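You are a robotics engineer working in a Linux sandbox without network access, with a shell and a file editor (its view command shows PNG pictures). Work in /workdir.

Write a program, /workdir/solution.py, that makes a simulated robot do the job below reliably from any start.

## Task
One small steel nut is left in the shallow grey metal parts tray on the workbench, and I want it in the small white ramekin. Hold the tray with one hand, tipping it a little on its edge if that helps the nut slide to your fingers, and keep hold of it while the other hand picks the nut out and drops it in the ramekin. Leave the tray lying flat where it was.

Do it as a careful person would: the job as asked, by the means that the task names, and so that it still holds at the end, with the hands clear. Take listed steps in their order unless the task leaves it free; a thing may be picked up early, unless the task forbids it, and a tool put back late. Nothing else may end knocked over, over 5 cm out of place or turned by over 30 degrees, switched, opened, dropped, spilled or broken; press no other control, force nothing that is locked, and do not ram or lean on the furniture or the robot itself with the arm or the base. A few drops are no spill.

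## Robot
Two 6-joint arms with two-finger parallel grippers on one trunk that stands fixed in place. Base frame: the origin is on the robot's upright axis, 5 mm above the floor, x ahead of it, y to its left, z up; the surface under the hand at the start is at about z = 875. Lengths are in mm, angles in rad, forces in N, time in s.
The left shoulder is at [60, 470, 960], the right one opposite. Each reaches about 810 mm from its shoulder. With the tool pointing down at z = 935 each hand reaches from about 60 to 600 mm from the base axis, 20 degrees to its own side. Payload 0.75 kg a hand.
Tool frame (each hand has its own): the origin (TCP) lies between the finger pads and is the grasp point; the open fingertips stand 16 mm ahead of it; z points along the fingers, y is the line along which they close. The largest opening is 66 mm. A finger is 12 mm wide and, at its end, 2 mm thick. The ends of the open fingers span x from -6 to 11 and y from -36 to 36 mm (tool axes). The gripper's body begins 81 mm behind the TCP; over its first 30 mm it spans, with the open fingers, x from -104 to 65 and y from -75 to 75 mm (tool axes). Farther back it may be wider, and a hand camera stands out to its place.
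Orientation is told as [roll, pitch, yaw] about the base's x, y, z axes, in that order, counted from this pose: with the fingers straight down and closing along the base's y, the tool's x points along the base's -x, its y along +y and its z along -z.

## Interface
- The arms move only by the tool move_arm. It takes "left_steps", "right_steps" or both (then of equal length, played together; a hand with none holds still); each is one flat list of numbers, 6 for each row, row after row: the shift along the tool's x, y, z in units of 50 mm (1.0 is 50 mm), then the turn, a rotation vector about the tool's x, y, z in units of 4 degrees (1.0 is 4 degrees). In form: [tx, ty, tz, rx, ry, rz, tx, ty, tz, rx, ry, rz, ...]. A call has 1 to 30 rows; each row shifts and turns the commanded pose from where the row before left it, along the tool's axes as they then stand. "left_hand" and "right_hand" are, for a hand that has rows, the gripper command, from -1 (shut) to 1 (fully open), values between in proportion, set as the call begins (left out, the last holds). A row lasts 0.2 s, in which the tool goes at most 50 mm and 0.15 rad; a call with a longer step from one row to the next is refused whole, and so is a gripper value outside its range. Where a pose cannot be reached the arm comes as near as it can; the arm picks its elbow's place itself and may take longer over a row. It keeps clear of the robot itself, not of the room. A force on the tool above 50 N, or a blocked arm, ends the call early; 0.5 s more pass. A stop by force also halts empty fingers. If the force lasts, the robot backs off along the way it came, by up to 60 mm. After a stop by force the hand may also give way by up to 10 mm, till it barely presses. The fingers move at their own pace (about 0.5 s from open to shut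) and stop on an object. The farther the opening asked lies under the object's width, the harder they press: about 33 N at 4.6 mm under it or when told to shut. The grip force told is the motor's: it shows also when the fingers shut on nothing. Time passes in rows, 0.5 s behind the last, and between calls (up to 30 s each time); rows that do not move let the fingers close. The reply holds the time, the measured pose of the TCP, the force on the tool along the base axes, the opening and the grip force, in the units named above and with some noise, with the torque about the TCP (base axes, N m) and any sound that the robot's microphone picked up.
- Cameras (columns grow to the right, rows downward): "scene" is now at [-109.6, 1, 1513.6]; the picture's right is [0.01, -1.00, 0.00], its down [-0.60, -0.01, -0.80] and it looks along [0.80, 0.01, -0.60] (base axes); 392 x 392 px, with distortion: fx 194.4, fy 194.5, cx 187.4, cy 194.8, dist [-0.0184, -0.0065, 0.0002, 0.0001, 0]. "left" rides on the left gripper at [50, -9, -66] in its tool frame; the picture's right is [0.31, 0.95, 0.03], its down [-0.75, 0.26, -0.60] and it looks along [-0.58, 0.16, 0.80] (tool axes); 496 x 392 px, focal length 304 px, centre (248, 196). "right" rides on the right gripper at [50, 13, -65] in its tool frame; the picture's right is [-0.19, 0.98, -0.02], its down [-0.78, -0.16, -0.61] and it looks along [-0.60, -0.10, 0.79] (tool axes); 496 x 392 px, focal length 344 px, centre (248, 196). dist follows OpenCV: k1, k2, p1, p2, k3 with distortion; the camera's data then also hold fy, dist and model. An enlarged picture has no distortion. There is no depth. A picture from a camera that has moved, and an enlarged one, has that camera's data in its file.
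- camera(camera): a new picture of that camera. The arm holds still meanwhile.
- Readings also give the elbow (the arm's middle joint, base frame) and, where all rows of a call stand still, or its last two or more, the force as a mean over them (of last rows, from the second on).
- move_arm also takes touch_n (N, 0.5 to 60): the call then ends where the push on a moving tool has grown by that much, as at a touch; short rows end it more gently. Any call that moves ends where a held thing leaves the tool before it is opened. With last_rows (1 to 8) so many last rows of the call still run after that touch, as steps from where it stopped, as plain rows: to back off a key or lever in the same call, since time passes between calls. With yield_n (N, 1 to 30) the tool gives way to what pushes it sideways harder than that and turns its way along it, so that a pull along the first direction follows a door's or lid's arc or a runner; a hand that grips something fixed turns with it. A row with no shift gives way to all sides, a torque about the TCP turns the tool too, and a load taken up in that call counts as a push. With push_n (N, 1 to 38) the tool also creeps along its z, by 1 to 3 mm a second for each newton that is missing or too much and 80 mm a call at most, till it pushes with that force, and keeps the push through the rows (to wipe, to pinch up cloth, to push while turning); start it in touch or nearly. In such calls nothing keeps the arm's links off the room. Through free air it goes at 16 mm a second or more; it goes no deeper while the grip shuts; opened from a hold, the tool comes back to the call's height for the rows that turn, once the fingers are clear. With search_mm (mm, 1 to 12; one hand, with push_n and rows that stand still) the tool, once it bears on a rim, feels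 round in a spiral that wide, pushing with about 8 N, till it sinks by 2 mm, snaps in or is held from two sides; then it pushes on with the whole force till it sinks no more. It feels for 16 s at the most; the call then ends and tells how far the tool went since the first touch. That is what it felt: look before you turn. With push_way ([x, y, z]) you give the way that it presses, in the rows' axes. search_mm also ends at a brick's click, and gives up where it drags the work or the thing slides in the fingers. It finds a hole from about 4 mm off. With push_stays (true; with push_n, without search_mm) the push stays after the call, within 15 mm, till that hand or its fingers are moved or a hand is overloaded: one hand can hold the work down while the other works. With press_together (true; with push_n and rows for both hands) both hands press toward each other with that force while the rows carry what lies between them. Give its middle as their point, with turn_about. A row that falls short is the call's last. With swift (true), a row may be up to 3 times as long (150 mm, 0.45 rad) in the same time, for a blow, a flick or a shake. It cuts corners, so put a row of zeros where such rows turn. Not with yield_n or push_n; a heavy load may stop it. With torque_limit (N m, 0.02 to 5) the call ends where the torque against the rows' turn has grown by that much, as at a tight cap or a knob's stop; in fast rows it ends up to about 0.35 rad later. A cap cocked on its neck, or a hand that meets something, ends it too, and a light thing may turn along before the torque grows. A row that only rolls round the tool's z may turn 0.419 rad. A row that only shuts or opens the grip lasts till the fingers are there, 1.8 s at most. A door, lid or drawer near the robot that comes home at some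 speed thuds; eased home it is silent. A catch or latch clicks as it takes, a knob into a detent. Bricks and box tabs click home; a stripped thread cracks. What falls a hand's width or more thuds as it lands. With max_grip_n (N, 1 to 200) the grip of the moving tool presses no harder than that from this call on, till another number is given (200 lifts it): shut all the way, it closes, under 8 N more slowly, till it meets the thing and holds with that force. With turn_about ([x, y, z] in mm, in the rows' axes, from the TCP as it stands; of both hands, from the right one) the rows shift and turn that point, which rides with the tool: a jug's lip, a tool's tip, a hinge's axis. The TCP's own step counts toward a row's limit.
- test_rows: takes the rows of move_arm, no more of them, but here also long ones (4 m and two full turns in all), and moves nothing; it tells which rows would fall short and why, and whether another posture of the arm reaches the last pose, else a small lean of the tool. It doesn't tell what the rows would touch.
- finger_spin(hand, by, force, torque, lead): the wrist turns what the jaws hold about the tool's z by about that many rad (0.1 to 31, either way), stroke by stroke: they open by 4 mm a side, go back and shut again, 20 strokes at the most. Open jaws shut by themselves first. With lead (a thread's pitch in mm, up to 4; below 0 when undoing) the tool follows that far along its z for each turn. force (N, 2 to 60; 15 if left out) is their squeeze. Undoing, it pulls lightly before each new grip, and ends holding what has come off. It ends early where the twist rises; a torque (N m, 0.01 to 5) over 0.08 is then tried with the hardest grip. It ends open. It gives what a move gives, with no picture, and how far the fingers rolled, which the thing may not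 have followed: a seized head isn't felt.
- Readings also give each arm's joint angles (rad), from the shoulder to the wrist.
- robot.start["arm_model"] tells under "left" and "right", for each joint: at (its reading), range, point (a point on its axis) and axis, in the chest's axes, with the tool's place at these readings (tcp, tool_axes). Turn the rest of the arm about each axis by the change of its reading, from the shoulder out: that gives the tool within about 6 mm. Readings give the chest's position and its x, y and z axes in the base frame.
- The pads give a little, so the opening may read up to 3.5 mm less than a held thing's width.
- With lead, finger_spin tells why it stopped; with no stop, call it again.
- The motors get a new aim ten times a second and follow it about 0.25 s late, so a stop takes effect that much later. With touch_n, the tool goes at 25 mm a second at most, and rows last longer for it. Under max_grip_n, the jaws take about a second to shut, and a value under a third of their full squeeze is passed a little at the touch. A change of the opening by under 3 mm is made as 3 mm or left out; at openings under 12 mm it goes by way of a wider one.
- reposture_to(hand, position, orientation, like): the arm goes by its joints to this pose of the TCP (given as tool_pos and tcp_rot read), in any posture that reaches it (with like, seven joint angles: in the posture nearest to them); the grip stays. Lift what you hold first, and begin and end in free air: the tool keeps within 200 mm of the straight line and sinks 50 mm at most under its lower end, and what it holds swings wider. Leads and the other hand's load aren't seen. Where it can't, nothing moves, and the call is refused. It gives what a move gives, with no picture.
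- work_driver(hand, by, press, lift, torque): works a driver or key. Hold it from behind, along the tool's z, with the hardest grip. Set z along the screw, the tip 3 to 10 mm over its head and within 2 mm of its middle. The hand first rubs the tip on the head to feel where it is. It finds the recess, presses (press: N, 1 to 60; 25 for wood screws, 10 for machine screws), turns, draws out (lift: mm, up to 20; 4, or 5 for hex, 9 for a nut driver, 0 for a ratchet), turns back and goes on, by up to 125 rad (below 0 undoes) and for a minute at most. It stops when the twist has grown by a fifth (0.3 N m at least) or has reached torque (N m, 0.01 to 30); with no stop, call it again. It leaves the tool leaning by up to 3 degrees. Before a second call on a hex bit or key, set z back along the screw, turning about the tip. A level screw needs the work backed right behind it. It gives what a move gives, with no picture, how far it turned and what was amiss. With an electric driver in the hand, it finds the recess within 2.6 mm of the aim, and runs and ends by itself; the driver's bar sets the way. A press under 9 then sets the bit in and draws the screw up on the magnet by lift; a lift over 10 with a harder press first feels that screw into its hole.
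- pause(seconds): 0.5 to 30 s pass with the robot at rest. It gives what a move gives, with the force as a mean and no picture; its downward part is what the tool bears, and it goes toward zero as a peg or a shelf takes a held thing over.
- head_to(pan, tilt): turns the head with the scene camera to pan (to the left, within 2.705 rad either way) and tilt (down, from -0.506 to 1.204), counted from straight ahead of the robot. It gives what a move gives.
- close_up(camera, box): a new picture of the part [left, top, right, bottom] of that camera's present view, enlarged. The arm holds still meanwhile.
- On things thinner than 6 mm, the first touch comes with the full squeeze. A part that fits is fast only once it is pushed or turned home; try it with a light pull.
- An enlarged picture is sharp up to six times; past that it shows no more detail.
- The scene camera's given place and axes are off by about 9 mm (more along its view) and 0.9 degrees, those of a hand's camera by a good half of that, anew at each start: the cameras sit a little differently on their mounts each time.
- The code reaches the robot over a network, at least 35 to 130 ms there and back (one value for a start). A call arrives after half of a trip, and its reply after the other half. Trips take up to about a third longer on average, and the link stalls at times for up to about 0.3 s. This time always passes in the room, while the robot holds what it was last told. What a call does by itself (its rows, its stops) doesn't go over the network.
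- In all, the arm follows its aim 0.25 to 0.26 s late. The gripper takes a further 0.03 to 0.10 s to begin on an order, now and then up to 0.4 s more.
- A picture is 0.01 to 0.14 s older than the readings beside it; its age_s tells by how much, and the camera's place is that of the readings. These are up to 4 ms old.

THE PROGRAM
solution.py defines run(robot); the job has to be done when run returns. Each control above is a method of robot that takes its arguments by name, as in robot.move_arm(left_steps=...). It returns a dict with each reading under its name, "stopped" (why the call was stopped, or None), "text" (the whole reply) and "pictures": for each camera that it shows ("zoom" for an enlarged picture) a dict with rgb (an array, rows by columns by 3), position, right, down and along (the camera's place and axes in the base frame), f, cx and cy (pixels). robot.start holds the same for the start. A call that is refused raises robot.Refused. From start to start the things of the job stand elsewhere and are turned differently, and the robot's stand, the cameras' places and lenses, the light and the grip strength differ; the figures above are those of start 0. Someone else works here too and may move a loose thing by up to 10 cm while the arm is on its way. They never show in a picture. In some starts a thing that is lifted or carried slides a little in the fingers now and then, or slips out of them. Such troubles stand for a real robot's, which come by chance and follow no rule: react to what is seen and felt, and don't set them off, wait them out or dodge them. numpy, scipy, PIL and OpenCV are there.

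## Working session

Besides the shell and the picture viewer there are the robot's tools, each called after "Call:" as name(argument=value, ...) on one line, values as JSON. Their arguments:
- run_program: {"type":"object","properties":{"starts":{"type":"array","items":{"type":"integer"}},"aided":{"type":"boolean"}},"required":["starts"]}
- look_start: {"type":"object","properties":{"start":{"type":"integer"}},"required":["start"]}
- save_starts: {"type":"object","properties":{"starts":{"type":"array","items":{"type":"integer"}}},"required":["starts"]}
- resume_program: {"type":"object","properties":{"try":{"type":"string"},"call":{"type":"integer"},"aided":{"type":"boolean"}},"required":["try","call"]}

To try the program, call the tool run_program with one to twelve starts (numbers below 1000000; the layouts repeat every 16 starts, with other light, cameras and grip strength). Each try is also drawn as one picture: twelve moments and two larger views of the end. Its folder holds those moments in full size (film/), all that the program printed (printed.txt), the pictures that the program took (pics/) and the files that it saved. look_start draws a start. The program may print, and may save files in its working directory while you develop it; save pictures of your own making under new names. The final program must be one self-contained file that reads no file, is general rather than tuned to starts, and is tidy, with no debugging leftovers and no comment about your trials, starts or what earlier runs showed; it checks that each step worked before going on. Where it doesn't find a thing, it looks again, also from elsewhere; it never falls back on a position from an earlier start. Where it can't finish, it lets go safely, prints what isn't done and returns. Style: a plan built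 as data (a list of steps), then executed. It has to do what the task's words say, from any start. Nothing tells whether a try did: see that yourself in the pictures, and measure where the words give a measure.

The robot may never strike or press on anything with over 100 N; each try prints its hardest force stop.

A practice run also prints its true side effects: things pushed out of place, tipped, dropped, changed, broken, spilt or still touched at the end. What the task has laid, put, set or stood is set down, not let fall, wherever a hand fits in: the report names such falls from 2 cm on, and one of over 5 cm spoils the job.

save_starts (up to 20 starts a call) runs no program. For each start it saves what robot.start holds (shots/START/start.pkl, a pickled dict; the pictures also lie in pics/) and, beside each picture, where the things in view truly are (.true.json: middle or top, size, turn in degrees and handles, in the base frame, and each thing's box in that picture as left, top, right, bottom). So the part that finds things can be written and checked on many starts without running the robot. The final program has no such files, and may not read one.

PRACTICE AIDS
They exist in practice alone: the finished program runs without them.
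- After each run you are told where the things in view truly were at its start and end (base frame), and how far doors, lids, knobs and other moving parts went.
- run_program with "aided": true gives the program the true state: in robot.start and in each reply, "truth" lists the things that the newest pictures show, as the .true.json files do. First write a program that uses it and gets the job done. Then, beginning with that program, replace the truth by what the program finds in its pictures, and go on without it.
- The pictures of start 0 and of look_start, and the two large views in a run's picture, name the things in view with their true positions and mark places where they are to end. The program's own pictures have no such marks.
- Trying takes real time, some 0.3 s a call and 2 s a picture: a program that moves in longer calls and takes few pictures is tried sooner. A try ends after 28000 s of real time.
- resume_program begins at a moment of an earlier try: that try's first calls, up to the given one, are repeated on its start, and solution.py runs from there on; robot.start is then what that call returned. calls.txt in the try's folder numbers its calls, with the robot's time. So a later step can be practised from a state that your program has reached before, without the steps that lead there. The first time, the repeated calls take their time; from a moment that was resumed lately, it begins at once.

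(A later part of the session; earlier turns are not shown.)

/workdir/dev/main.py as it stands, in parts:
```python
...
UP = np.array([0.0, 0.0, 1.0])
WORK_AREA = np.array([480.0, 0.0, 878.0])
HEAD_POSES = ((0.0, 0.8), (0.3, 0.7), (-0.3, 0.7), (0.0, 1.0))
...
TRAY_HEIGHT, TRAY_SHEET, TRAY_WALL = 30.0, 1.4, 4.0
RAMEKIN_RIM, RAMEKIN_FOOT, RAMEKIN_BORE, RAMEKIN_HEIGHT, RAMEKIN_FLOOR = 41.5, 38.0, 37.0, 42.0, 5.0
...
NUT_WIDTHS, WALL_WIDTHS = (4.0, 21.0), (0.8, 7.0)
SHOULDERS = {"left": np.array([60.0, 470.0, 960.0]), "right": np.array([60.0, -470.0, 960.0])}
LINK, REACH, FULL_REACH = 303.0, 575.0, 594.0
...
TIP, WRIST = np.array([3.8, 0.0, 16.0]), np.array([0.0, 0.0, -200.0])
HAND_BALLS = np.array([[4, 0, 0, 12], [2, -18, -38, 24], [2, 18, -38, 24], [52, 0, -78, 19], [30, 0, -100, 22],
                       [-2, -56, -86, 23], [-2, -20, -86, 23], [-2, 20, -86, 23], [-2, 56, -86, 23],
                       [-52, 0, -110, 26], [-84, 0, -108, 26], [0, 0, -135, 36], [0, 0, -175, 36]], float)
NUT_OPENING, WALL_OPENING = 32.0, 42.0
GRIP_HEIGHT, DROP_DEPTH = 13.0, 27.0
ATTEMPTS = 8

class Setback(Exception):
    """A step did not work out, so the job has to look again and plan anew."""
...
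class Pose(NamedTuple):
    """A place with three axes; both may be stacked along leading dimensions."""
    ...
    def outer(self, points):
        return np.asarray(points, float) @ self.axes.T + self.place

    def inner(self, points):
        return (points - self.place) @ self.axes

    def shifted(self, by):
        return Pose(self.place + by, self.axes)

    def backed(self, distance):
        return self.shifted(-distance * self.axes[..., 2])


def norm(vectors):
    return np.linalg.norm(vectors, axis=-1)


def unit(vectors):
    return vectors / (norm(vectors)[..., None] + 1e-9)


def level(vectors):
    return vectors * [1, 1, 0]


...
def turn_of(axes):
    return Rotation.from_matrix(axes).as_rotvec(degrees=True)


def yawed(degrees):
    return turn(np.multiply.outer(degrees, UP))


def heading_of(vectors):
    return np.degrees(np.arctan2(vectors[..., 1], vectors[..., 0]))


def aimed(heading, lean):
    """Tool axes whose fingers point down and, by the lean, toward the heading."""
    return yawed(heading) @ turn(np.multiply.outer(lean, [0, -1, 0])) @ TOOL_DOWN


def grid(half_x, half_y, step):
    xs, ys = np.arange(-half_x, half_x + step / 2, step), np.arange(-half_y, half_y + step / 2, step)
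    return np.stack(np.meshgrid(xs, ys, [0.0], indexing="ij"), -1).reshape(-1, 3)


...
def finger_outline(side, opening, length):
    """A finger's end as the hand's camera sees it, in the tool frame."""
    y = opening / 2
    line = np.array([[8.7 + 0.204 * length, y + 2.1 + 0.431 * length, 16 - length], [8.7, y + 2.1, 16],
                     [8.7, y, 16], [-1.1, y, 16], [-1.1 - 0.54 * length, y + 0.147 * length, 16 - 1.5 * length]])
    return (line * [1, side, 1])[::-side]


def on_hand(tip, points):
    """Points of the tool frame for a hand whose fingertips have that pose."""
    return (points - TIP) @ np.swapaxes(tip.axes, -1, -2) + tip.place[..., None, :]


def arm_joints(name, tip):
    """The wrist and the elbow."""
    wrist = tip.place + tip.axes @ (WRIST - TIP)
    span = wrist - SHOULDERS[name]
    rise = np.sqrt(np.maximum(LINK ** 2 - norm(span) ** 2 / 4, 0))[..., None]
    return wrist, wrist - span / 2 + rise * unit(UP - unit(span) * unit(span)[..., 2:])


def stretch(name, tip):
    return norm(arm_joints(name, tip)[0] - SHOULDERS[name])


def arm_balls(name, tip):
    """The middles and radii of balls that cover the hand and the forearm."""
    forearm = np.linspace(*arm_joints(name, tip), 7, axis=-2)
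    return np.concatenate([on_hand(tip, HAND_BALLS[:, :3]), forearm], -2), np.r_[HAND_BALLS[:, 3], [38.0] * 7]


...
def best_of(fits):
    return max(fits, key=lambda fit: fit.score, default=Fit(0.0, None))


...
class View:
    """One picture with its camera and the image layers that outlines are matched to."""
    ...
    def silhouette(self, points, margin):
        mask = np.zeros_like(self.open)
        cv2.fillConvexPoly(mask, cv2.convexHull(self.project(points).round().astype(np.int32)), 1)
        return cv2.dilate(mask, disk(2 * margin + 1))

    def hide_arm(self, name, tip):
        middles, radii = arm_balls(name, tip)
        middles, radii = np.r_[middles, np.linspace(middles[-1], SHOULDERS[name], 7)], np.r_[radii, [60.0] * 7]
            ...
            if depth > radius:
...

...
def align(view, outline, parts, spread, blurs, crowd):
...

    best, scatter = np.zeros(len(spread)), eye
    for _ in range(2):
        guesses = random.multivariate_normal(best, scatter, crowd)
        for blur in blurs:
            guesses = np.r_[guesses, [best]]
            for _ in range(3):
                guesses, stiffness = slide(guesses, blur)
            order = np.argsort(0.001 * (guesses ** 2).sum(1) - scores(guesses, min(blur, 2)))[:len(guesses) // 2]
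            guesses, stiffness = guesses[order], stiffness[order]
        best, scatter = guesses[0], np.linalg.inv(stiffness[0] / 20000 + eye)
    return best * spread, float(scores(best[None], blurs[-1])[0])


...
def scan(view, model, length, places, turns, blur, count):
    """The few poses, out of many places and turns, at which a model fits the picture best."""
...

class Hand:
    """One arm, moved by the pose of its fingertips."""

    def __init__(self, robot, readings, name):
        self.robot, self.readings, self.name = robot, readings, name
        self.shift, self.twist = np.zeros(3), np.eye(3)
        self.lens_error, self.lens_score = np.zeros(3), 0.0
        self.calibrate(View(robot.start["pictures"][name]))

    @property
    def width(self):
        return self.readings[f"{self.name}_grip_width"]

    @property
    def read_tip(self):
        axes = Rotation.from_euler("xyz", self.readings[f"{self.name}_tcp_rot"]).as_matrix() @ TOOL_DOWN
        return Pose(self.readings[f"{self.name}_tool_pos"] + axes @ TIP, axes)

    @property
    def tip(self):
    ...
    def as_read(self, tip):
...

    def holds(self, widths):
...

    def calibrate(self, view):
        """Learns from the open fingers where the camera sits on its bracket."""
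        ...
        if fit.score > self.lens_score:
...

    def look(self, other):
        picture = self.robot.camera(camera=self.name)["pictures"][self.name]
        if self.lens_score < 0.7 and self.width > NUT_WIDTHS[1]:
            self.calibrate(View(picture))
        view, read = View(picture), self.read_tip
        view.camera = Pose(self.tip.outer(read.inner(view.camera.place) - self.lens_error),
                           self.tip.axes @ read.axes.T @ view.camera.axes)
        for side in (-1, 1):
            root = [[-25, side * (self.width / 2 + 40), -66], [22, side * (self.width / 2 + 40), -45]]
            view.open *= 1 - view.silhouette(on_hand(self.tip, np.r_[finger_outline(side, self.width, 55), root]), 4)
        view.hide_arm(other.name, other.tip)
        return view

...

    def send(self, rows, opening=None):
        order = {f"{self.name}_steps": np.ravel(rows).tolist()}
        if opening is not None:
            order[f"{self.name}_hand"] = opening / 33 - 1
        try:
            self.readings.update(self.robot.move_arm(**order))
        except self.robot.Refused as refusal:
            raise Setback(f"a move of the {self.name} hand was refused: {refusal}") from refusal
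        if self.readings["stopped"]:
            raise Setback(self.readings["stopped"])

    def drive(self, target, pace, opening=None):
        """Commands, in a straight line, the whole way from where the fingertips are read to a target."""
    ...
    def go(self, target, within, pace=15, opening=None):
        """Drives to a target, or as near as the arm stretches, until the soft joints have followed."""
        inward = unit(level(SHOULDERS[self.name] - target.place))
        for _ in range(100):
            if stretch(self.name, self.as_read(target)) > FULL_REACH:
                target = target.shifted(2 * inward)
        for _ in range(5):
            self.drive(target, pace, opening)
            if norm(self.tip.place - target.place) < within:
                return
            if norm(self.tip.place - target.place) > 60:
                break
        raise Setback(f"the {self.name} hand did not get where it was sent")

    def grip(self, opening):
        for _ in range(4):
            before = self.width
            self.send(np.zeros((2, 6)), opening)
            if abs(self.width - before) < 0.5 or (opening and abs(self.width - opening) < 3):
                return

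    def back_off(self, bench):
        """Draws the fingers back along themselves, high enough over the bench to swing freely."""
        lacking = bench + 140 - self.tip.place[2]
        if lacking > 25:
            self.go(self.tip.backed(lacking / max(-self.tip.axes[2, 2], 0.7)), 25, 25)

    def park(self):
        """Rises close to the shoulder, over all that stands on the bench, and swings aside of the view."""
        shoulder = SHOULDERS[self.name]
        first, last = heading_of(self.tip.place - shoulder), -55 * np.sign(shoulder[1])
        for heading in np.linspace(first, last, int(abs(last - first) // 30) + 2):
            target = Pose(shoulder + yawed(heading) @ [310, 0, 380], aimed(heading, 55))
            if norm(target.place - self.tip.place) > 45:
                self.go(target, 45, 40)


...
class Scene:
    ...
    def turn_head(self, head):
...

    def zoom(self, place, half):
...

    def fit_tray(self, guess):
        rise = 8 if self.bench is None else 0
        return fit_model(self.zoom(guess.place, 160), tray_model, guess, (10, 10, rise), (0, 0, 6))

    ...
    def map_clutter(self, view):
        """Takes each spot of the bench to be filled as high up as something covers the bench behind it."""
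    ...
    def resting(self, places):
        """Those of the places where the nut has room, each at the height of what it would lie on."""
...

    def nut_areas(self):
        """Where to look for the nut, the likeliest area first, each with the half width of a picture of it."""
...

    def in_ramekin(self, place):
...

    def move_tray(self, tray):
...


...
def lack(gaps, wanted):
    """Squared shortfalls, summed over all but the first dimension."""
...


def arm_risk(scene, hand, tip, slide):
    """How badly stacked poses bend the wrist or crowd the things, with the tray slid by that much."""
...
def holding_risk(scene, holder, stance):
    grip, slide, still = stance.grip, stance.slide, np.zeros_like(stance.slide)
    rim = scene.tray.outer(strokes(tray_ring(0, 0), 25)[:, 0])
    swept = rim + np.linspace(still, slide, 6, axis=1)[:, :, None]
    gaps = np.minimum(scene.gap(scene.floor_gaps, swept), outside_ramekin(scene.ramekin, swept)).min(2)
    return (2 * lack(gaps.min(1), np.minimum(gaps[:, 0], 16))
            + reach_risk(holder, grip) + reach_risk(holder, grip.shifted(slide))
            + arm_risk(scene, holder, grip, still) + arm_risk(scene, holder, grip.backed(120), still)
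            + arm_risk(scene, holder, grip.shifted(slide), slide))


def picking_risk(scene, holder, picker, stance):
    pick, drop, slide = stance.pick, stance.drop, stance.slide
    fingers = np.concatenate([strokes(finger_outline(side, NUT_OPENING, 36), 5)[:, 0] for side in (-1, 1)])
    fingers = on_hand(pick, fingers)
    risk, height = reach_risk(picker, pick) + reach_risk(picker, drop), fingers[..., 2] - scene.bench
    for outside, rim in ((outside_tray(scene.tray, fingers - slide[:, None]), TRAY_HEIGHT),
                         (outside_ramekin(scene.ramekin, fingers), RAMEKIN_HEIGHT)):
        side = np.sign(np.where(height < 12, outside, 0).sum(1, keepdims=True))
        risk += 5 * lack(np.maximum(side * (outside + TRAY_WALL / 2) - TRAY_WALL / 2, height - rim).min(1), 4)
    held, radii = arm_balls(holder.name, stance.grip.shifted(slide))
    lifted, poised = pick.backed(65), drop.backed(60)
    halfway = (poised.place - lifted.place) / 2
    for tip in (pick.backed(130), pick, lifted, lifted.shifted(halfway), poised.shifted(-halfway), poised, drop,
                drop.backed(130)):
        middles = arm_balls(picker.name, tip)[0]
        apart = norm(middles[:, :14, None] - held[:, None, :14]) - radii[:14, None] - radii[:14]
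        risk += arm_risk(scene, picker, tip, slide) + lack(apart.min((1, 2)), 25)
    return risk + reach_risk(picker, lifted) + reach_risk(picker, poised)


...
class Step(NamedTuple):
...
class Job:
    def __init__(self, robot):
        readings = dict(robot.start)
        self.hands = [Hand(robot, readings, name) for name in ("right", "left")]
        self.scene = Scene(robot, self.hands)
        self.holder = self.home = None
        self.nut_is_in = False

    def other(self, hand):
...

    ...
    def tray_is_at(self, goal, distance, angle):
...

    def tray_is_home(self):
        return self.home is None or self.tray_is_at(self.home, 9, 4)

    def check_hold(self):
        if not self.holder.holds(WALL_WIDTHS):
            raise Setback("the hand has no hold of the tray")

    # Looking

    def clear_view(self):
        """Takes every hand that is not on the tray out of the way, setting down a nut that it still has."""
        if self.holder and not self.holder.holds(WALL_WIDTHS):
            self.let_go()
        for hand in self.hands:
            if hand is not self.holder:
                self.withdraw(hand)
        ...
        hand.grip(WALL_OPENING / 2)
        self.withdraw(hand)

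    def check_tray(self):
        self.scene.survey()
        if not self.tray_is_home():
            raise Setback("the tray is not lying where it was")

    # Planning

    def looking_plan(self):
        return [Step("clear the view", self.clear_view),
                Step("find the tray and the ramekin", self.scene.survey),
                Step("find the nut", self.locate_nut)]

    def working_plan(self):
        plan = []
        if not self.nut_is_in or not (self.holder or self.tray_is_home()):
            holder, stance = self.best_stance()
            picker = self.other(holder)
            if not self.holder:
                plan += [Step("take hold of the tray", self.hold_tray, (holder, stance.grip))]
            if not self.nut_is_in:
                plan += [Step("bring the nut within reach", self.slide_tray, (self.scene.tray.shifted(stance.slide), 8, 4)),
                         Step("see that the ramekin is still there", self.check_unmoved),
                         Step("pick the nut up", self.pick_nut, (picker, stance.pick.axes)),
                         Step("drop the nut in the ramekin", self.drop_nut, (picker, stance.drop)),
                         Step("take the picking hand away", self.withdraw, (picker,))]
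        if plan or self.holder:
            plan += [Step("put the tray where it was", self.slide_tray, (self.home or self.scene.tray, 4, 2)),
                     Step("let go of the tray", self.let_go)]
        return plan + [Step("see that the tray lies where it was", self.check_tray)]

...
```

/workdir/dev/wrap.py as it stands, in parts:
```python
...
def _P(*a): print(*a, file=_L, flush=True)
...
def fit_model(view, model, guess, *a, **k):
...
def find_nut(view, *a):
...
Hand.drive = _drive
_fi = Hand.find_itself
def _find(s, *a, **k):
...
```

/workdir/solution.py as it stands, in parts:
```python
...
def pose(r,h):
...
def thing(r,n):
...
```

```bash
cd /workdir && cat > dev/edit1.py <<'EOF'
import re
s=open('/workdir/dev/main.py').read()
def rep(a,b,n=1):
    global s
    assert s.count(a)>=1,a
    s=s.replace(a,b,n)
def between(a,b,new):
    global s
    i=s.index(a); j=s.index(b,i) if b else len(s); s=s[:i]+new+s[j:]
between('HAND_BALLS =','GRIP_HEIGHT','''HAND_BALLS = np.array([[4, 0, 0, 12], [2, -18, -38, 24], [2, 18, -38, 24], [52, 0, -78, 19], [30, 0, -100, 22],
                       [-2, -56, -86, 24], [-2, -20, -86, 24], [-2, 20, -86, 24], [-2, 56, -86, 24],
                       [-48, 0, -110, 28], [-84, 0, -108, 30], [0, 0, -145, 46], [0, 0, -180, 44]], float)
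FOREARM_RADII = np.array([40.0, 46.0, 54.0, 44.0, 38.0, 38.0, 38.0])
FULL_OPENING, WALL_OPENING, NUT_OPENING = 66.0, 42.0, 32.0
''')
rep('''    forearm = np.linspace(*arm_joints(name, tip), 7, axis=-2)
    return np.concatenate([on_hand(tip, HAND_BALLS[:, :3]), forearm], -2), np.r_[HAND_BALLS[:, 3], [38.0] * 7]''',
'''    forearm = np.linspace(*arm_joints(name, tip), len(FOREARM_RADII), axis=-2)
    return np.concatenate([on_hand(tip, HAND_BALLS[:, :3]), forearm], -2), np.r_[HAND_BALLS[:, 3], FOREARM_RADII]''')
rep("np.argsort(0.001 *","np.argsort(0.003 *")
between('class Hand:','    @property\n    def width','''class Hand:
    """One arm, moved by the pose of its fingertips."""

    def __init__(self, robot, readings, name):
        self.robot, self.readings, self.name = robot, readings, name
        self.shift, self.twist = np.zeros(3), np.eye(3)
        self.lens_error, self.lens_score = np.zeros(3), 0.0
        view = View(robot.start["pictures"][name])
        self.calibrate(view)
        self.lens = self.mount_of(view)

''')
between('    def look(self, other):','    def send(','''    def mount_of(self, view):
        tip = self.read_tip
        return Pose(tip.inner(view.camera.place) - self.lens_error, tip.axes.T @ view.camera.axes)

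    def look(self, other):
        picture = self.robot.camera(camera=self.name)["pictures"][self.name]
        if self.width > FULL_OPENING - 3:
            self.calibrate(View(picture))
        view, tip = View(picture), self.tip
        self.lens = self.mount_of(view)
        view.camera = Pose(tip.outer(self.lens.place), tip.axes @ self.lens.axes)
        for side in (-1, 1):
            root = [[-25, side * (self.width / 2 + 40), -66], [22, side * (self.width / 2 + 40), -45]]
            view.open *= 1 - view.silhouette(on_hand(tip, np.r_[finger_outline(side, self.width, 55), root]), 4)
        view.hide_arm(other.name, other.tip)
        return view

    def viewpoint(self, place, heading):
        """The pose from which the camera sees all round a place, over and between the open fingers."""
        to_tips = self.lens.inner(np.zeros(3))
        ray = self.lens.axes @ unit(np.array([to_tips[0] / to_tips[2], -0.19, 1]))
        axes = aimed(heading, np.clip(41 - np.degrees(np.arccos(ray[2])), 10, 25))
        ray = axes @ ray
        return Pose(place - ray * np.maximum(265, -195 / ray[..., 2:]) - axes @ self.lens.place, axes)

    def settle(self, thing, seen):
        """Corrects the hand's own pose so that a thing lies where it is known to, not where it was seen."""
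        tip, read = self.tip, self.read_tip
        self.shift = thing.outer(seen.inner(tip.place)) - read.place
        self.twist = read.axes.T @ thing.axes @ seen.axes.T @ tip.axes

''')
between('        for _ in range(5):\n            self.drive(target, pace','    def grip(','''        last_miss = np.inf
        for _ in range(4):
            self.drive(target, pace, opening)
            miss = norm(self.tip.place - target.place)
            if miss < within or last_miss - 1 < miss < 1.5 * within:
                return
            if miss > min(last_miss - 1, 55):
                break
            last_miss = miss
        raise Setback(f"the {self.name} hand did not get where it was sent")

''')
between('    def back_off(','    def park(','''    def draw_back(self, distance, within):
        """Backs away along the fingers, first taking up the slack by which the arm sags when it rises."""
        start = self.tip
        self.drive(start.shifted(22 * UP), 22)
        self.go(start.backed(distance), within, 20)

''')
between('    def fit_tray(','    @property\n    def corner','''    def fit_tray(self, guess, shift=6, twist=3):
        rise = 8 if self.bench is None else 0
        return fit_model(self.zoom(guess.place, 160), tray_model, guess, (shift + rise, shift, rise), (0, 0, twist))

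    def follow_tray(self):
        """Measures anew a tray that a hand holds and partly hides."""
        fit = self.fit_tray(self.tray, 8, 4)
        if fit.score < 0.35:
            raise Setback("the tray has not followed the hand")
        self.move_tray(fit.pose)

    def find_tray(self, wide, middle):
        guesses = scan(wide, tray_model, 25, middle + grid(280, 450, 9), yawed(np.arange(-90, 90, 9)), 3, 3)
        rough = best_of(fit_model(wide, tray_model, guess, (12, 12, 0), (0, 0, 7)) for guess in guesses)
        fit = self.fit_tray(rough.pose)
        if fit.score > 0.45:
            self.tray, self.bench = fit.pose, fit.pose.place[2]
        return fit.score > 0.45

    def find_ramekin(self, wide, middle):
        guesses = scan(wide, ramekin_model, 15, level(middle) + self.bench * UP + grid(280, 450, 7), yawed([0]), 2, 4)
        rough = best_of(fit_model(wide, ramekin_model, guess, (8, 8, 0), crowd=16) for guess in guesses)
        fit = fit_model(self.zoom(rough.pose.place, 130), ramekin_model, rough.pose, (5, 5, 0))
        if fit.score > 0.45:
            self.ramekin = fit.pose
        return fit.score > 0.45

    def survey(self, tray_is_held):
        """Finds the tray and the ramekin, turning the head if need be, and maps everything else."""
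        for head in sorted(HEAD_POSES, key=lambda pose: pose != self.head):
            self.turn_head(head)
            middle = yawed(np.degrees(head[0])) @ level(WORK_AREA) + UP * (self.bench or WORK_AREA[2])
            wide = self.zoom(middle, 480)
            if tray_is_held:
                self.follow_tray()
            if (tray_is_held or self.find_tray(wide, middle)) and self.find_ramekin(wide, middle):
                self.map_clutter(wide)
                return
        self.turn_head(HEAD_POSES[0])
        raise Setback("the tray and the ramekin are not both to be seen")

''')
rep('''            + arm_risk(scene, holder, grip, still) + arm_risk(scene, holder, grip.backed(120), still)
''','''            + arm_risk(scene, holder, grip, still) + arm_risk(scene, holder, grip.backed(120), still)
            + arm_risk(scene, holder, holder.viewpoint(scene.tray.place, heading_of(-grip.axes[..., 0])), still)
''')
rep('''        apart = norm(middles[:, :14, None] - held[:, None, :14]) - radii[:14, None] - radii[:14]
        risk += arm_risk(scene, picker, tip, slide) + lack(apart.min((1, 2)), 25)''','''        apart = norm(middles[:, :16, None] - held[:, None, :16]) - radii[:16, None] - radii[:16]
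        risk += arm_risk(scene, picker, tip, slide) + 0.5 * lack(apart.min((1, 2)), 30)''')
rep("self.holder = self.home = None","self.holder = self.home = self.picked_at = None")
between('    # Looking','    # Planning','''    def check_nut(self, hand):
        if not hand.holds(NUT_WIDTHS):
            raise Setback("the nut is not in the fingers")

    # Looking

    def survey(self):
        self.scene.survey(self.holder is not None)

    def face_tray(self, hand, heading):
        """Looks at the whole tray with a hand, which thereby learns its own pose."""
        tray = self.scene.tray
        hand.shift, hand.twist = self.other(hand).shift.copy(), np.eye(3)
        hand.go(hand.viewpoint(tray.outer([0, 0, TRAY_HEIGHT / 2]), heading), 20, 40, FULL_OPENING)
        fit = fit_model(self.look(hand), tray_model, tray, (13, 13, 10), (3, 3, 3.5), pivot=hand.tip.place,
                        blurs=(6, 4, 2, 1), crowd=100)
        if fit.score < 0.42 or norm(tray.inner(hand.read_tip.place) - fit.pose.inner(hand.tip.place)) > 48:
            raise Setback("the tray is not where it was seen")
        hand.settle(tray, fit.pose)

    def nut_searches(self):
        """Searches for the nut with the scene camera, then from the side with each free hand."""
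        areas = self.scene.nut_areas()
        for places, half in areas:
            yield find_nut(self.scene.zoom(places.mean(0), half), places, 1)
        for hand in self.hands:
            if hand is not self.holder:
                heading = -90 * np.sign(SHOULDERS[hand.name][1])
                self.face_tray(hand, heading)
                views = [self.look(hand)]
                hand.go(hand.viewpoint(self.scene.ramekin.outer([0, 0, RAMEKIN_HEIGHT]), heading), 20, 40)
                views.append(self.look(hand))
                hand.park()
                yield best_of(find_nut(view, places, 1) for view in views for places, _ in areas)

    def locate_nut(self):
        if self.nut_is_in:
            return
        for fit in self.nut_searches():
            if fit.score > 0.4:
                self.scene.nut, self.nut_is_in = fit.pose.place, self.scene.in_ramekin(fit.pose.place)
                return
        raise Setback("the nut is not to be seen")

    def sight_nut(self, hand):
        scene = self.scene
        fit = find_nut(self.look(hand), scene.resting(scene.nut + grid(15, 15, 1.0)), 2)
        if fit.score < 0.33:
            raise Setback("the nut is not where it was seen")
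        scene.nut = fit.pose.place

    def check_ramekin(self):
        before = self.scene.ramekin
        self.survey()
        if norm(self.scene.ramekin.place - before.place) > 12:
            raise Setback("it has been moved")

    def check_tray(self):
        self.survey()
        if not self.tray_is_home():
            raise Setback("it lies somewhere else")

    # Acting

    def hold_tray(self, hand, grip):
        tray = self.scene.tray
        self.face_tray(hand, heading_of(-grip.axes[:, 0]))
        hand.go(grip.backed(90), 20, 30, WALL_OPENING)
        hand.go(grip.backed(40), 8)
        self.scene.follow_tray()
        if not self.tray_is_at(tray, 7, 4):
            raise Setback("it has been moved")
        hand.go(grip, 6, 12)
        self.holder, self.home = hand, self.home or tray
        hand.grip(0)
        self.check_hold()

    def slide_tray(self, goal, distance, angle):
        """Slides the held tray flat along the bench until the scene camera sees it at a goal."""
        scene, hand = self.scene, self.holder
        for _ in range(7):
            scene.follow_tray()
            if self.tray_is_at(goal, distance, angle):
                return
            tray, tip = scene.tray, hand.tip
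            hand.drive(Pose(goal.outer(tray.inner(tip.place)), goal.axes @ tray.axes.T @ tip.axes), 10)
            scene.move_tray(tray.shifted(level(hand.tip.place - tip.place)))
            self.check_hold()
        raise Setback("the tray does not slide to its place")

    def pick_nut(self, hand, axes):
        def at_nut():
            return Pose(self.scene.nut + 5 * abs(axes[2, 0]) * UP, axes)

        self.face_tray(hand, heading_of(-axes[:, 0]))
        if stretch(hand.name, hand.as_read(at_nut())) > FULL_REACH - 3:
            raise Setback("it is out of reach")
        for _ in range(3):
            for back, within, pace in ((80, 20, 30), (45, 9, 15), (20, 7, 15)):
                hand.go(at_nut().backed(back), within, pace, NUT_OPENING)
                self.sight_nut(hand)
            hand.drive(at_nut().shifted(-6 * UP), 8)
            if hand.tip.place[2] < at_nut().place[2] - 4:
                hand.drive(hand.tip.shifted(-5 * UP), 8)
            hand.shift[2] += np.clip(at_nut().place[2] - hand.tip.place[2], -6, 6)
            self.sight_nut(hand)
            miss = (hand.tip.place - at_nut().place) @ yawed(heading_of(axes[:, 1]))
            if (abs(miss) < [7, 3.5, 2]).all():
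                break
            hand.draw_back(50, 20)
        else:
            raise Setback("the fingers do not get round it")
        self.check_hold()
        hand.grip(0)
        self.picked_at = hand.tip
        self.check_nut(hand)
        hand.draw_back(68, 9)
        self.check_nut(hand)

    def drop_nut(self, hand, drop):
        scene = self.scene
        for back, shift in ((62, 12), (40, 3)):
            hand.go(drop.backed(back), 14, 20)
            self.check_nut(hand)
            fit = fit_model(self.look(hand), ramekin_model, scene.ramekin, (shift, shift, 2), blurs=(8, 4, 2, 1))
            if fit.score < 0.3 or norm(fit.pose.place - scene.ramekin.place) > 25:
                raise Setback("the ramekin is not where it was seen")
            hand.settle(scene.ramekin, fit.pose)
        hand.go(drop, 6, 10)
        self.check_hold()
        hand.grip(hand.width + 8)
        hand.draw_back(70, 15)
        fit = find_nut(self.look(hand), scene.nut_areas()[1][0], 2)
        self.nut_is_in = fit.score > 0.33 and scene.in_ramekin(fit.pose.place)
        if not self.nut_is_in:
            raise Setback("the nut does not show in the ramekin")
        scene.nut = fit.pose.place

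    def withdraw(self, hand):
        """Takes a hand out of the way; a nut that it still has is first laid back where it came from."""
        if self.picked_at and hand.holds(NUT_WIDTHS):
            self.rise(hand, 65)
            for back in (68, 25, 5):
                hand.go(self.picked_at.backed(back), 14)
            hand.grip(NUT_OPENING)
        self.rise(hand, 140)
        hand.park()

    def rise(self, hand, height):
        lacking = (self.scene.bench or WORK_AREA[2]) + height - hand.tip.place[2]
        if lacking > 10:
            hand.draw_back(lacking / -hand.tip.axes[2, 2], 20)

    def let_go(self):
        hand, self.holder = self.holder, None
        hand.drive(hand.tip.shifted(6 * UP), 6, NUT_OPENING)
        hand.grip(NUT_OPENING)
        self.withdraw(hand)

''')
rep('''        return [Step("clear the view", self.clear_view),
                Step("find the tray and the ramekin", self.scene.survey),
                Step("find the nut", self.locate_nut)]''','''        plan = [Step("clear the view", self.withdraw, (hand,)) for hand in self.hands if hand is not self.holder]
        if self.holder and not self.holder.holds(WALL_WIDTHS):
            plan += [Step("let go of the tray", self.let_go)]
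        return plan + [Step("find the tray and the ramekin", self.survey), Step("find the nut", self.locate_nut)]''')
rep("self.check_unmoved","self.check_ramekin")
open('/workdir/dev/main.py','w').write(s)
s=open('/workdir/dev/wrap.py').read()
between('_fi = Hand','_bs =','''_se = Hand.settle
def _settle(s, *a):
    _se(s, *a); _P("        shift", s.shift, "twist", turn_of(s.twist))
Hand.settle = _settle
''')
open('/workdir/dev/wrap.py','w').write(s)
EOF
python dev/edit1.py && head -9 dev/edit1.py > dev/ed.py && cat dev/main.py dev/wrap.py > solution.py
```

```text
(no output)
```

Call:
run_program(starts=[0,4,5,108,111,106])

```text
start 0: the program ran to its end; ended at 95 s after 78 calls; force stops 0; side effects: none; picture: runs/009_start0/film.png
truly, at the start (base frame, mm): bolt tray middle [574.0, -62.0, 890.0], turned -97.0 degrees; steel nut middle [578.0, -32.0, 882.0], turned -97.0 degrees; ramekin middle [421.0, 35.0, 896.0], turned 176.0 degrees; tin of beeswax middle [396.0, -154.0, 885.0], turned -92.0 degrees; boot brush middle [393.0, -283.0, 895.0], turned -87.0 degrees; empty ginger beer can middle [419.0, 344.0, 932.0], turned -141.0 degrees; rubber boot middle [361.0, -525.0, 1061.0], turned -112.0 degrees; empty lemonade can middle [414.0, 441.0, 932.0], turned -72.0 degrees
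truly, at the end (base frame, mm): bolt tray middle [576.0, -61.0, 890.0], turned -97.0 degrees; steel nut middle [425.0, 27.0, 883.0], turned -109.0 degrees; ramekin middle [421.0, 35.0, 896.0], turned 176.0 degrees
truly, parts that move: can crusher ram slides from 0 (shut) to 122 (open) mm: -0 at the start, -0 to -0 on the way, -0 at the end; can crusher lever turns from 0 (shut) to 115 (open) degrees: -0 at the start, -0 to -0 on the way, -0 at the end
Done: the nut is in the ramekin and the tray lies where it was.

start 4: the program ran to its end; ended at 141 s after 131 calls; force stops 0; side effects: bolt tray was pushed out of place; bolt tray is still touched; picture: runs/009_start4/film.png
truly, at the start (base frame, mm): bolt tray middle [613.0, -165.0, 890.0], turned -96.0 degrees; steel nut middle [616.0, -135.0, 882.0], turned -96.0 degrees; ramekin middle [517.0, 50.0, 896.0], turned 38.0 degrees; tin of beeswax middle [445.0, -300.0, 885.0], turned -41.0 degrees; empty ginger beer can middle [521.0, 198.0, 932.0], turned -92.0 degrees; boot brush middle [426.0, -405.0, 895.0], turned -100.0 degrees; empty lemonade can middle [491.0, 323.0, 932.0], turned -63.0 degrees; rubber boot middle [411.0, -609.0, 1061.0], turned -115.0 degrees
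truly, at the end (base frame, mm): bolt tray middle [451.0, -100.0, 890.0], turned -97.0 degrees; steel nut middle [456.0, -71.0, 882.0], turned -97.0 degrees; ramekin middle [517.0, 50.0, 896.0], turned 38.0 degrees; tin of beeswax middle [445.0, -300.0, 885.0], turned -41.0 degrees; boot brush middle [426.0, -405.0, 895.0], turned -100.0 degrees; empty ginger beer can middle [521.0, 198.0, 932.0], turned -92.0 degrees; empty lemonade can middle [491.0, 323.0, 932.0], turned -63.0 degrees; rubber boot middle [411.0, -609.0, 1061.0], turned -115.0 degrees; screwdriver middle [779.0, -319.0, 887.0], turned -73.0 degrees; screwdriver middle [754.0, -388.0, 887.0], turned -92.0 degrees; eight millimetre spanner middle [779.0, -441.0, 877.0], turned -95.0 degrees
truly, parts that move: can crusher ram slides from 0 (shut) to 122 (open) mm: -0 at the start, -0 to -0 on the way, -0 at the end
Looking again, could not pick the nut up: the nut is not where it was seen.
Looking again, could not pick the nut up: the nut is not where it was seen.
Looking again, could not pick the nut up: it is out of reach.
Looking again, could not pick the nut up: the nut is not where it was seen.
Looking again, could not pick the nut up: the nut is not where it was seen.
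Looking again, could not pick the nut up: the nut is not where it was seen.
Looking again, could not pick the nut up: the nut is not where it was seen.
Looking again, could not pick the nut up: the nut is not where it was seen.

start 5: the program ran to its end; ended at 77 s after 62 calls; force stops 0; side effects: none; picture: runs/009_start5/film.png
truly, at the start (base frame, mm): bolt tray middle [489.0, 9.0, 891.0], turned -90.0 degrees; steel nut middle [489.0, 39.0, 883.0], turned -90.0 degrees; ramekin middle [418.0, 208.0, 897.0], turned -168.0 degrees; empty ginger beer can middle [340.0, 343.0, 934.0], turned -124.0 degrees; tin of beeswax middle [330.0, -112.0, 886.0], turned -52.0 degrees; boot brush middle [342.0, -242.0, 896.0], turned -59.0 degrees; empty lemonade can middle [261.0, 451.0, 934.0], turned -132.0 degrees; can crusher ram middle [496.0, 510.0, 1054.0], slid to -0.0 (shut 0.0, open 122.0); can crusher lever middle [542.0, 475.0, 1239.0], turned to -0.0 degrees (shut 0.0, open 115.0); empty tonic can middle [356.0, 558.0, 934.0], turned -65.0 degrees; rubber boot middle [366.0, -479.0, 1062.0], turned -63.0 degrees
truly, at the end (base frame, mm): bolt tray middle [492.0, 9.0, 891.0], turned -91.0 degrees; steel nut middle [422.0, 202.0, 884.0], turned -92.0 degrees; ramekin middle [418.0, 208.0, 897.0], turned -168.0 degrees; can crusher lever middle [542.0, 475.0, 1239.0], turned to -0.0 degrees (shut 0.0, open 115.0); rubber boot middle [366.0, -479.0, 1062.0], turned -63.0 degrees; empty ginger beer can middle [340.0, 343.0, 934.0], turned -124.0 degrees
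truly, parts that move: can crusher ram slides from 0 (shut) to 122 (open) mm: -0 at the start, -0 to -0 on the way, -0 at the end; can crusher lever turns from 0 (shut) to 115 (open) degrees: -0 at the start, -0 to -0 on the way, -0 at the end
Done: the nut is in the ramekin and the tray lies where it was.

start 108: the program ran to its end; ended at 104 s after 96 calls; force stops 0; side effects: none; picture: runs/009_start108/film.png
truly, at the start (base frame, mm): bolt tray middle [560.0, -46.0, 901.0], turned -94.0 degrees; steel nut middle [562.0, -16.0, 894.0], turned -94.0 degrees; ramekin middle [425.0, 178.0, 907.0], turned -135.0 degrees; tin of beeswax middle [366.0, -174.0, 896.0], turned -98.0 degrees; empty ginger beer can middle [397.0, 280.0, 944.0], turned -89.0 degrees; boot brush middle [407.0, -269.0, 906.0], turned -66.0 degrees; empty lemonade can middle [417.0, 461.0, 944.0], turned -118.0 degrees; rubber boot middle [448.0, -500.0, 1072.0], turned -138.0 degrees
truly, at the end (base frame, mm): bolt tray middle [559.0, -45.0, 901.0], turned -93.0 degrees; steel nut middle [433.0, 172.0, 895.0], turned -99.0 degrees; ramekin middle [425.0, 178.0, 907.0], turned -135.0 degrees; empty ginger beer can middle [397.0, 280.0, 944.0], turned -89.0 degrees
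truly, parts that move: can crusher ram slides from 0 (shut) to 122 (open) mm: -0 at the start, -0 to -0 on the way, -0 at the end; can crusher lever turns from 0 (shut) to 115 (open) degrees: -0 at the start, -0 to -0 on the way, -0 at the end
Looking again, could not pick the nut up: the nut is not where it was seen.
Done: the nut is in the ramekin and the tray lies where it was.

start 111: the program ran to its end; ended at 95 s after 81 calls; force stops 0; side effects: none; picture: runs/009_start111/film.png
truly, at the start (base frame, mm): bolt tray middle [593.0, -123.0, 891.0], turned -84.0 degrees; ramekin middle [405.0, 35.0, 897.0], turned 136.0 degrees; empty ginger beer can middle [436.0, 193.0, 933.0], turned -52.0 degrees; empty lemonade can middle [348.0, 287.0, 933.0], turned -91.0 degrees; rubber boot middle [501.0, -604.0, 1062.0], turned -64.0 degrees; can crusher ram middle [541.0, 376.0, 1053.0], slid to -0.0 (shut 0.0, open 122.0); empty tonic can middle [356.0, 459.0, 933.0], turned -105.0 degrees; can crusher lever middle [590.0, 346.0, 1238.0], turned to -0.0 degrees (shut 0.0, open 115.0); tin of beeswax middle [422.0, -270.0, 886.0], turned -112.0 degrees
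truly, at the end (base frame, mm): bolt tray middle [592.0, -121.0, 891.0], turned -83.0 degrees; steel nut middle [413.0, 24.0, 884.0], turned -117.0 degrees; ramekin middle [405.0, 35.0, 897.0], turned 136.0 degrees; can crusher lever middle [590.0, 346.0, 1238.0], turned to -0.0 degrees (shut 0.0, open 115.0); empty lemonade can middle [348.0, 287.0, 933.0], turned -91.0 degrees
truly, parts that move: can crusher ram slides from 0 (shut) to 122 (open) mm: -0 at the start, -0 to -0 on the way, -0 at the end; can crusher lever turns from 0 (shut) to 115 (open) degrees: -0 at the start, -0 to -0 on the way, -0 at the end
Done: the nut is in the ramekin and the tray lies where it was.

start 106: the program ran to its end; ended at 249 s after 279 calls; force stops 0; side effects: bolt tray is still touched; picture: runs/009_start106/film.png
truly, at the start (base frame, mm): bolt tray middle [562.0, -51.0, 890.0], turned -85.0 degrees; ramekin middle [350.0, 150.0, 896.0], turned -7.0 degrees; empty ginger beer can middle [401.0, 244.0, 932.0], turned -43.0 degrees; empty lemonade can middle [353.0, 337.0, 932.0], turned -49.0 degrees; can crusher ram middle [519.0, 449.0, 1052.0], slid to -0.0 (shut 0.0, open 122.0); rubber boot middle [543.0, -501.0, 1061.0], turned -123.0 degrees; can crusher lever middle [568.0, 418.0, 1238.0], turned to -0.0 degrees (shut 0.0, open 115.0); empty tonic can middle [359.0, 524.0, 932.0], turned -68.0 degrees; boot brush middle [425.0, -326.0, 895.0], turned -94.0 degrees
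truly, at the end (base frame, mm): bolt tray middle [539.0, -30.0, 890.0], turned -85.0 degrees; steel nut middle [537.0, 1.0, 882.0], turned -85.0 degrees; ramekin middle [350.0, 150.0, 896.0], turned -7.0 degrees; tin of beeswax middle [443.0, -215.0, 885.0], turned -107.0 degrees; boot brush middle [425.0, -326.0, 895.0], turned -94.0 degrees; screwdriver middle [757.0, -155.0, 889.0], turned -57.0 degrees; empty ginger beer can middle [401.0, 244.0, 932.0], turned -43.0 degrees; screwdriver middle [753.0, -227.0, 887.0], turned -61.0 degrees; empty lemonade can middle [353.0, 337.0, 932.0], turned -49.0 degrees; rubber boot middle [543.0, -501.0, 1061.0], turned -123.0 degrees; twelve millimetre spanner middle [778.0, -422.0, 877.0], turned 95.0 degrees; cheese board middle [738.0, 384.0, 884.0], turned -77.0 degrees; can crusher ram middle [519.0, 449.0, 1052.0], slid to -0.0 (shut 0.0, open 122.0)
truly, parts that move: can crusher ram slides from 0 (shut) to 122 (open) mm: -0 at the start, -0 to -0 on the way, -0 at the end; can crusher lever turns from 0 (shut) to 115 (open) degrees: -0 at the start, -0 to -0 on the way, -0 at the end
Looking again, could not pick the nut up: the fingers do not get round it.
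Looking again, could not pick the nut up: the fingers do not get round it.
Looking again, could not pick the nut up: the fingers do not get round it.
Looking again, could not pick the nut up: the nut is not where it was seen.
Looking again, could not pick the nut up: the fingers do not get round it.
Looking again, could not pick the nut up: the nut is not where it was seen.
Looking again, could not pick the nut up: the nut is not where it was seen.
Looking again, could not pick the nut up: the nut is not where it was seen.
```

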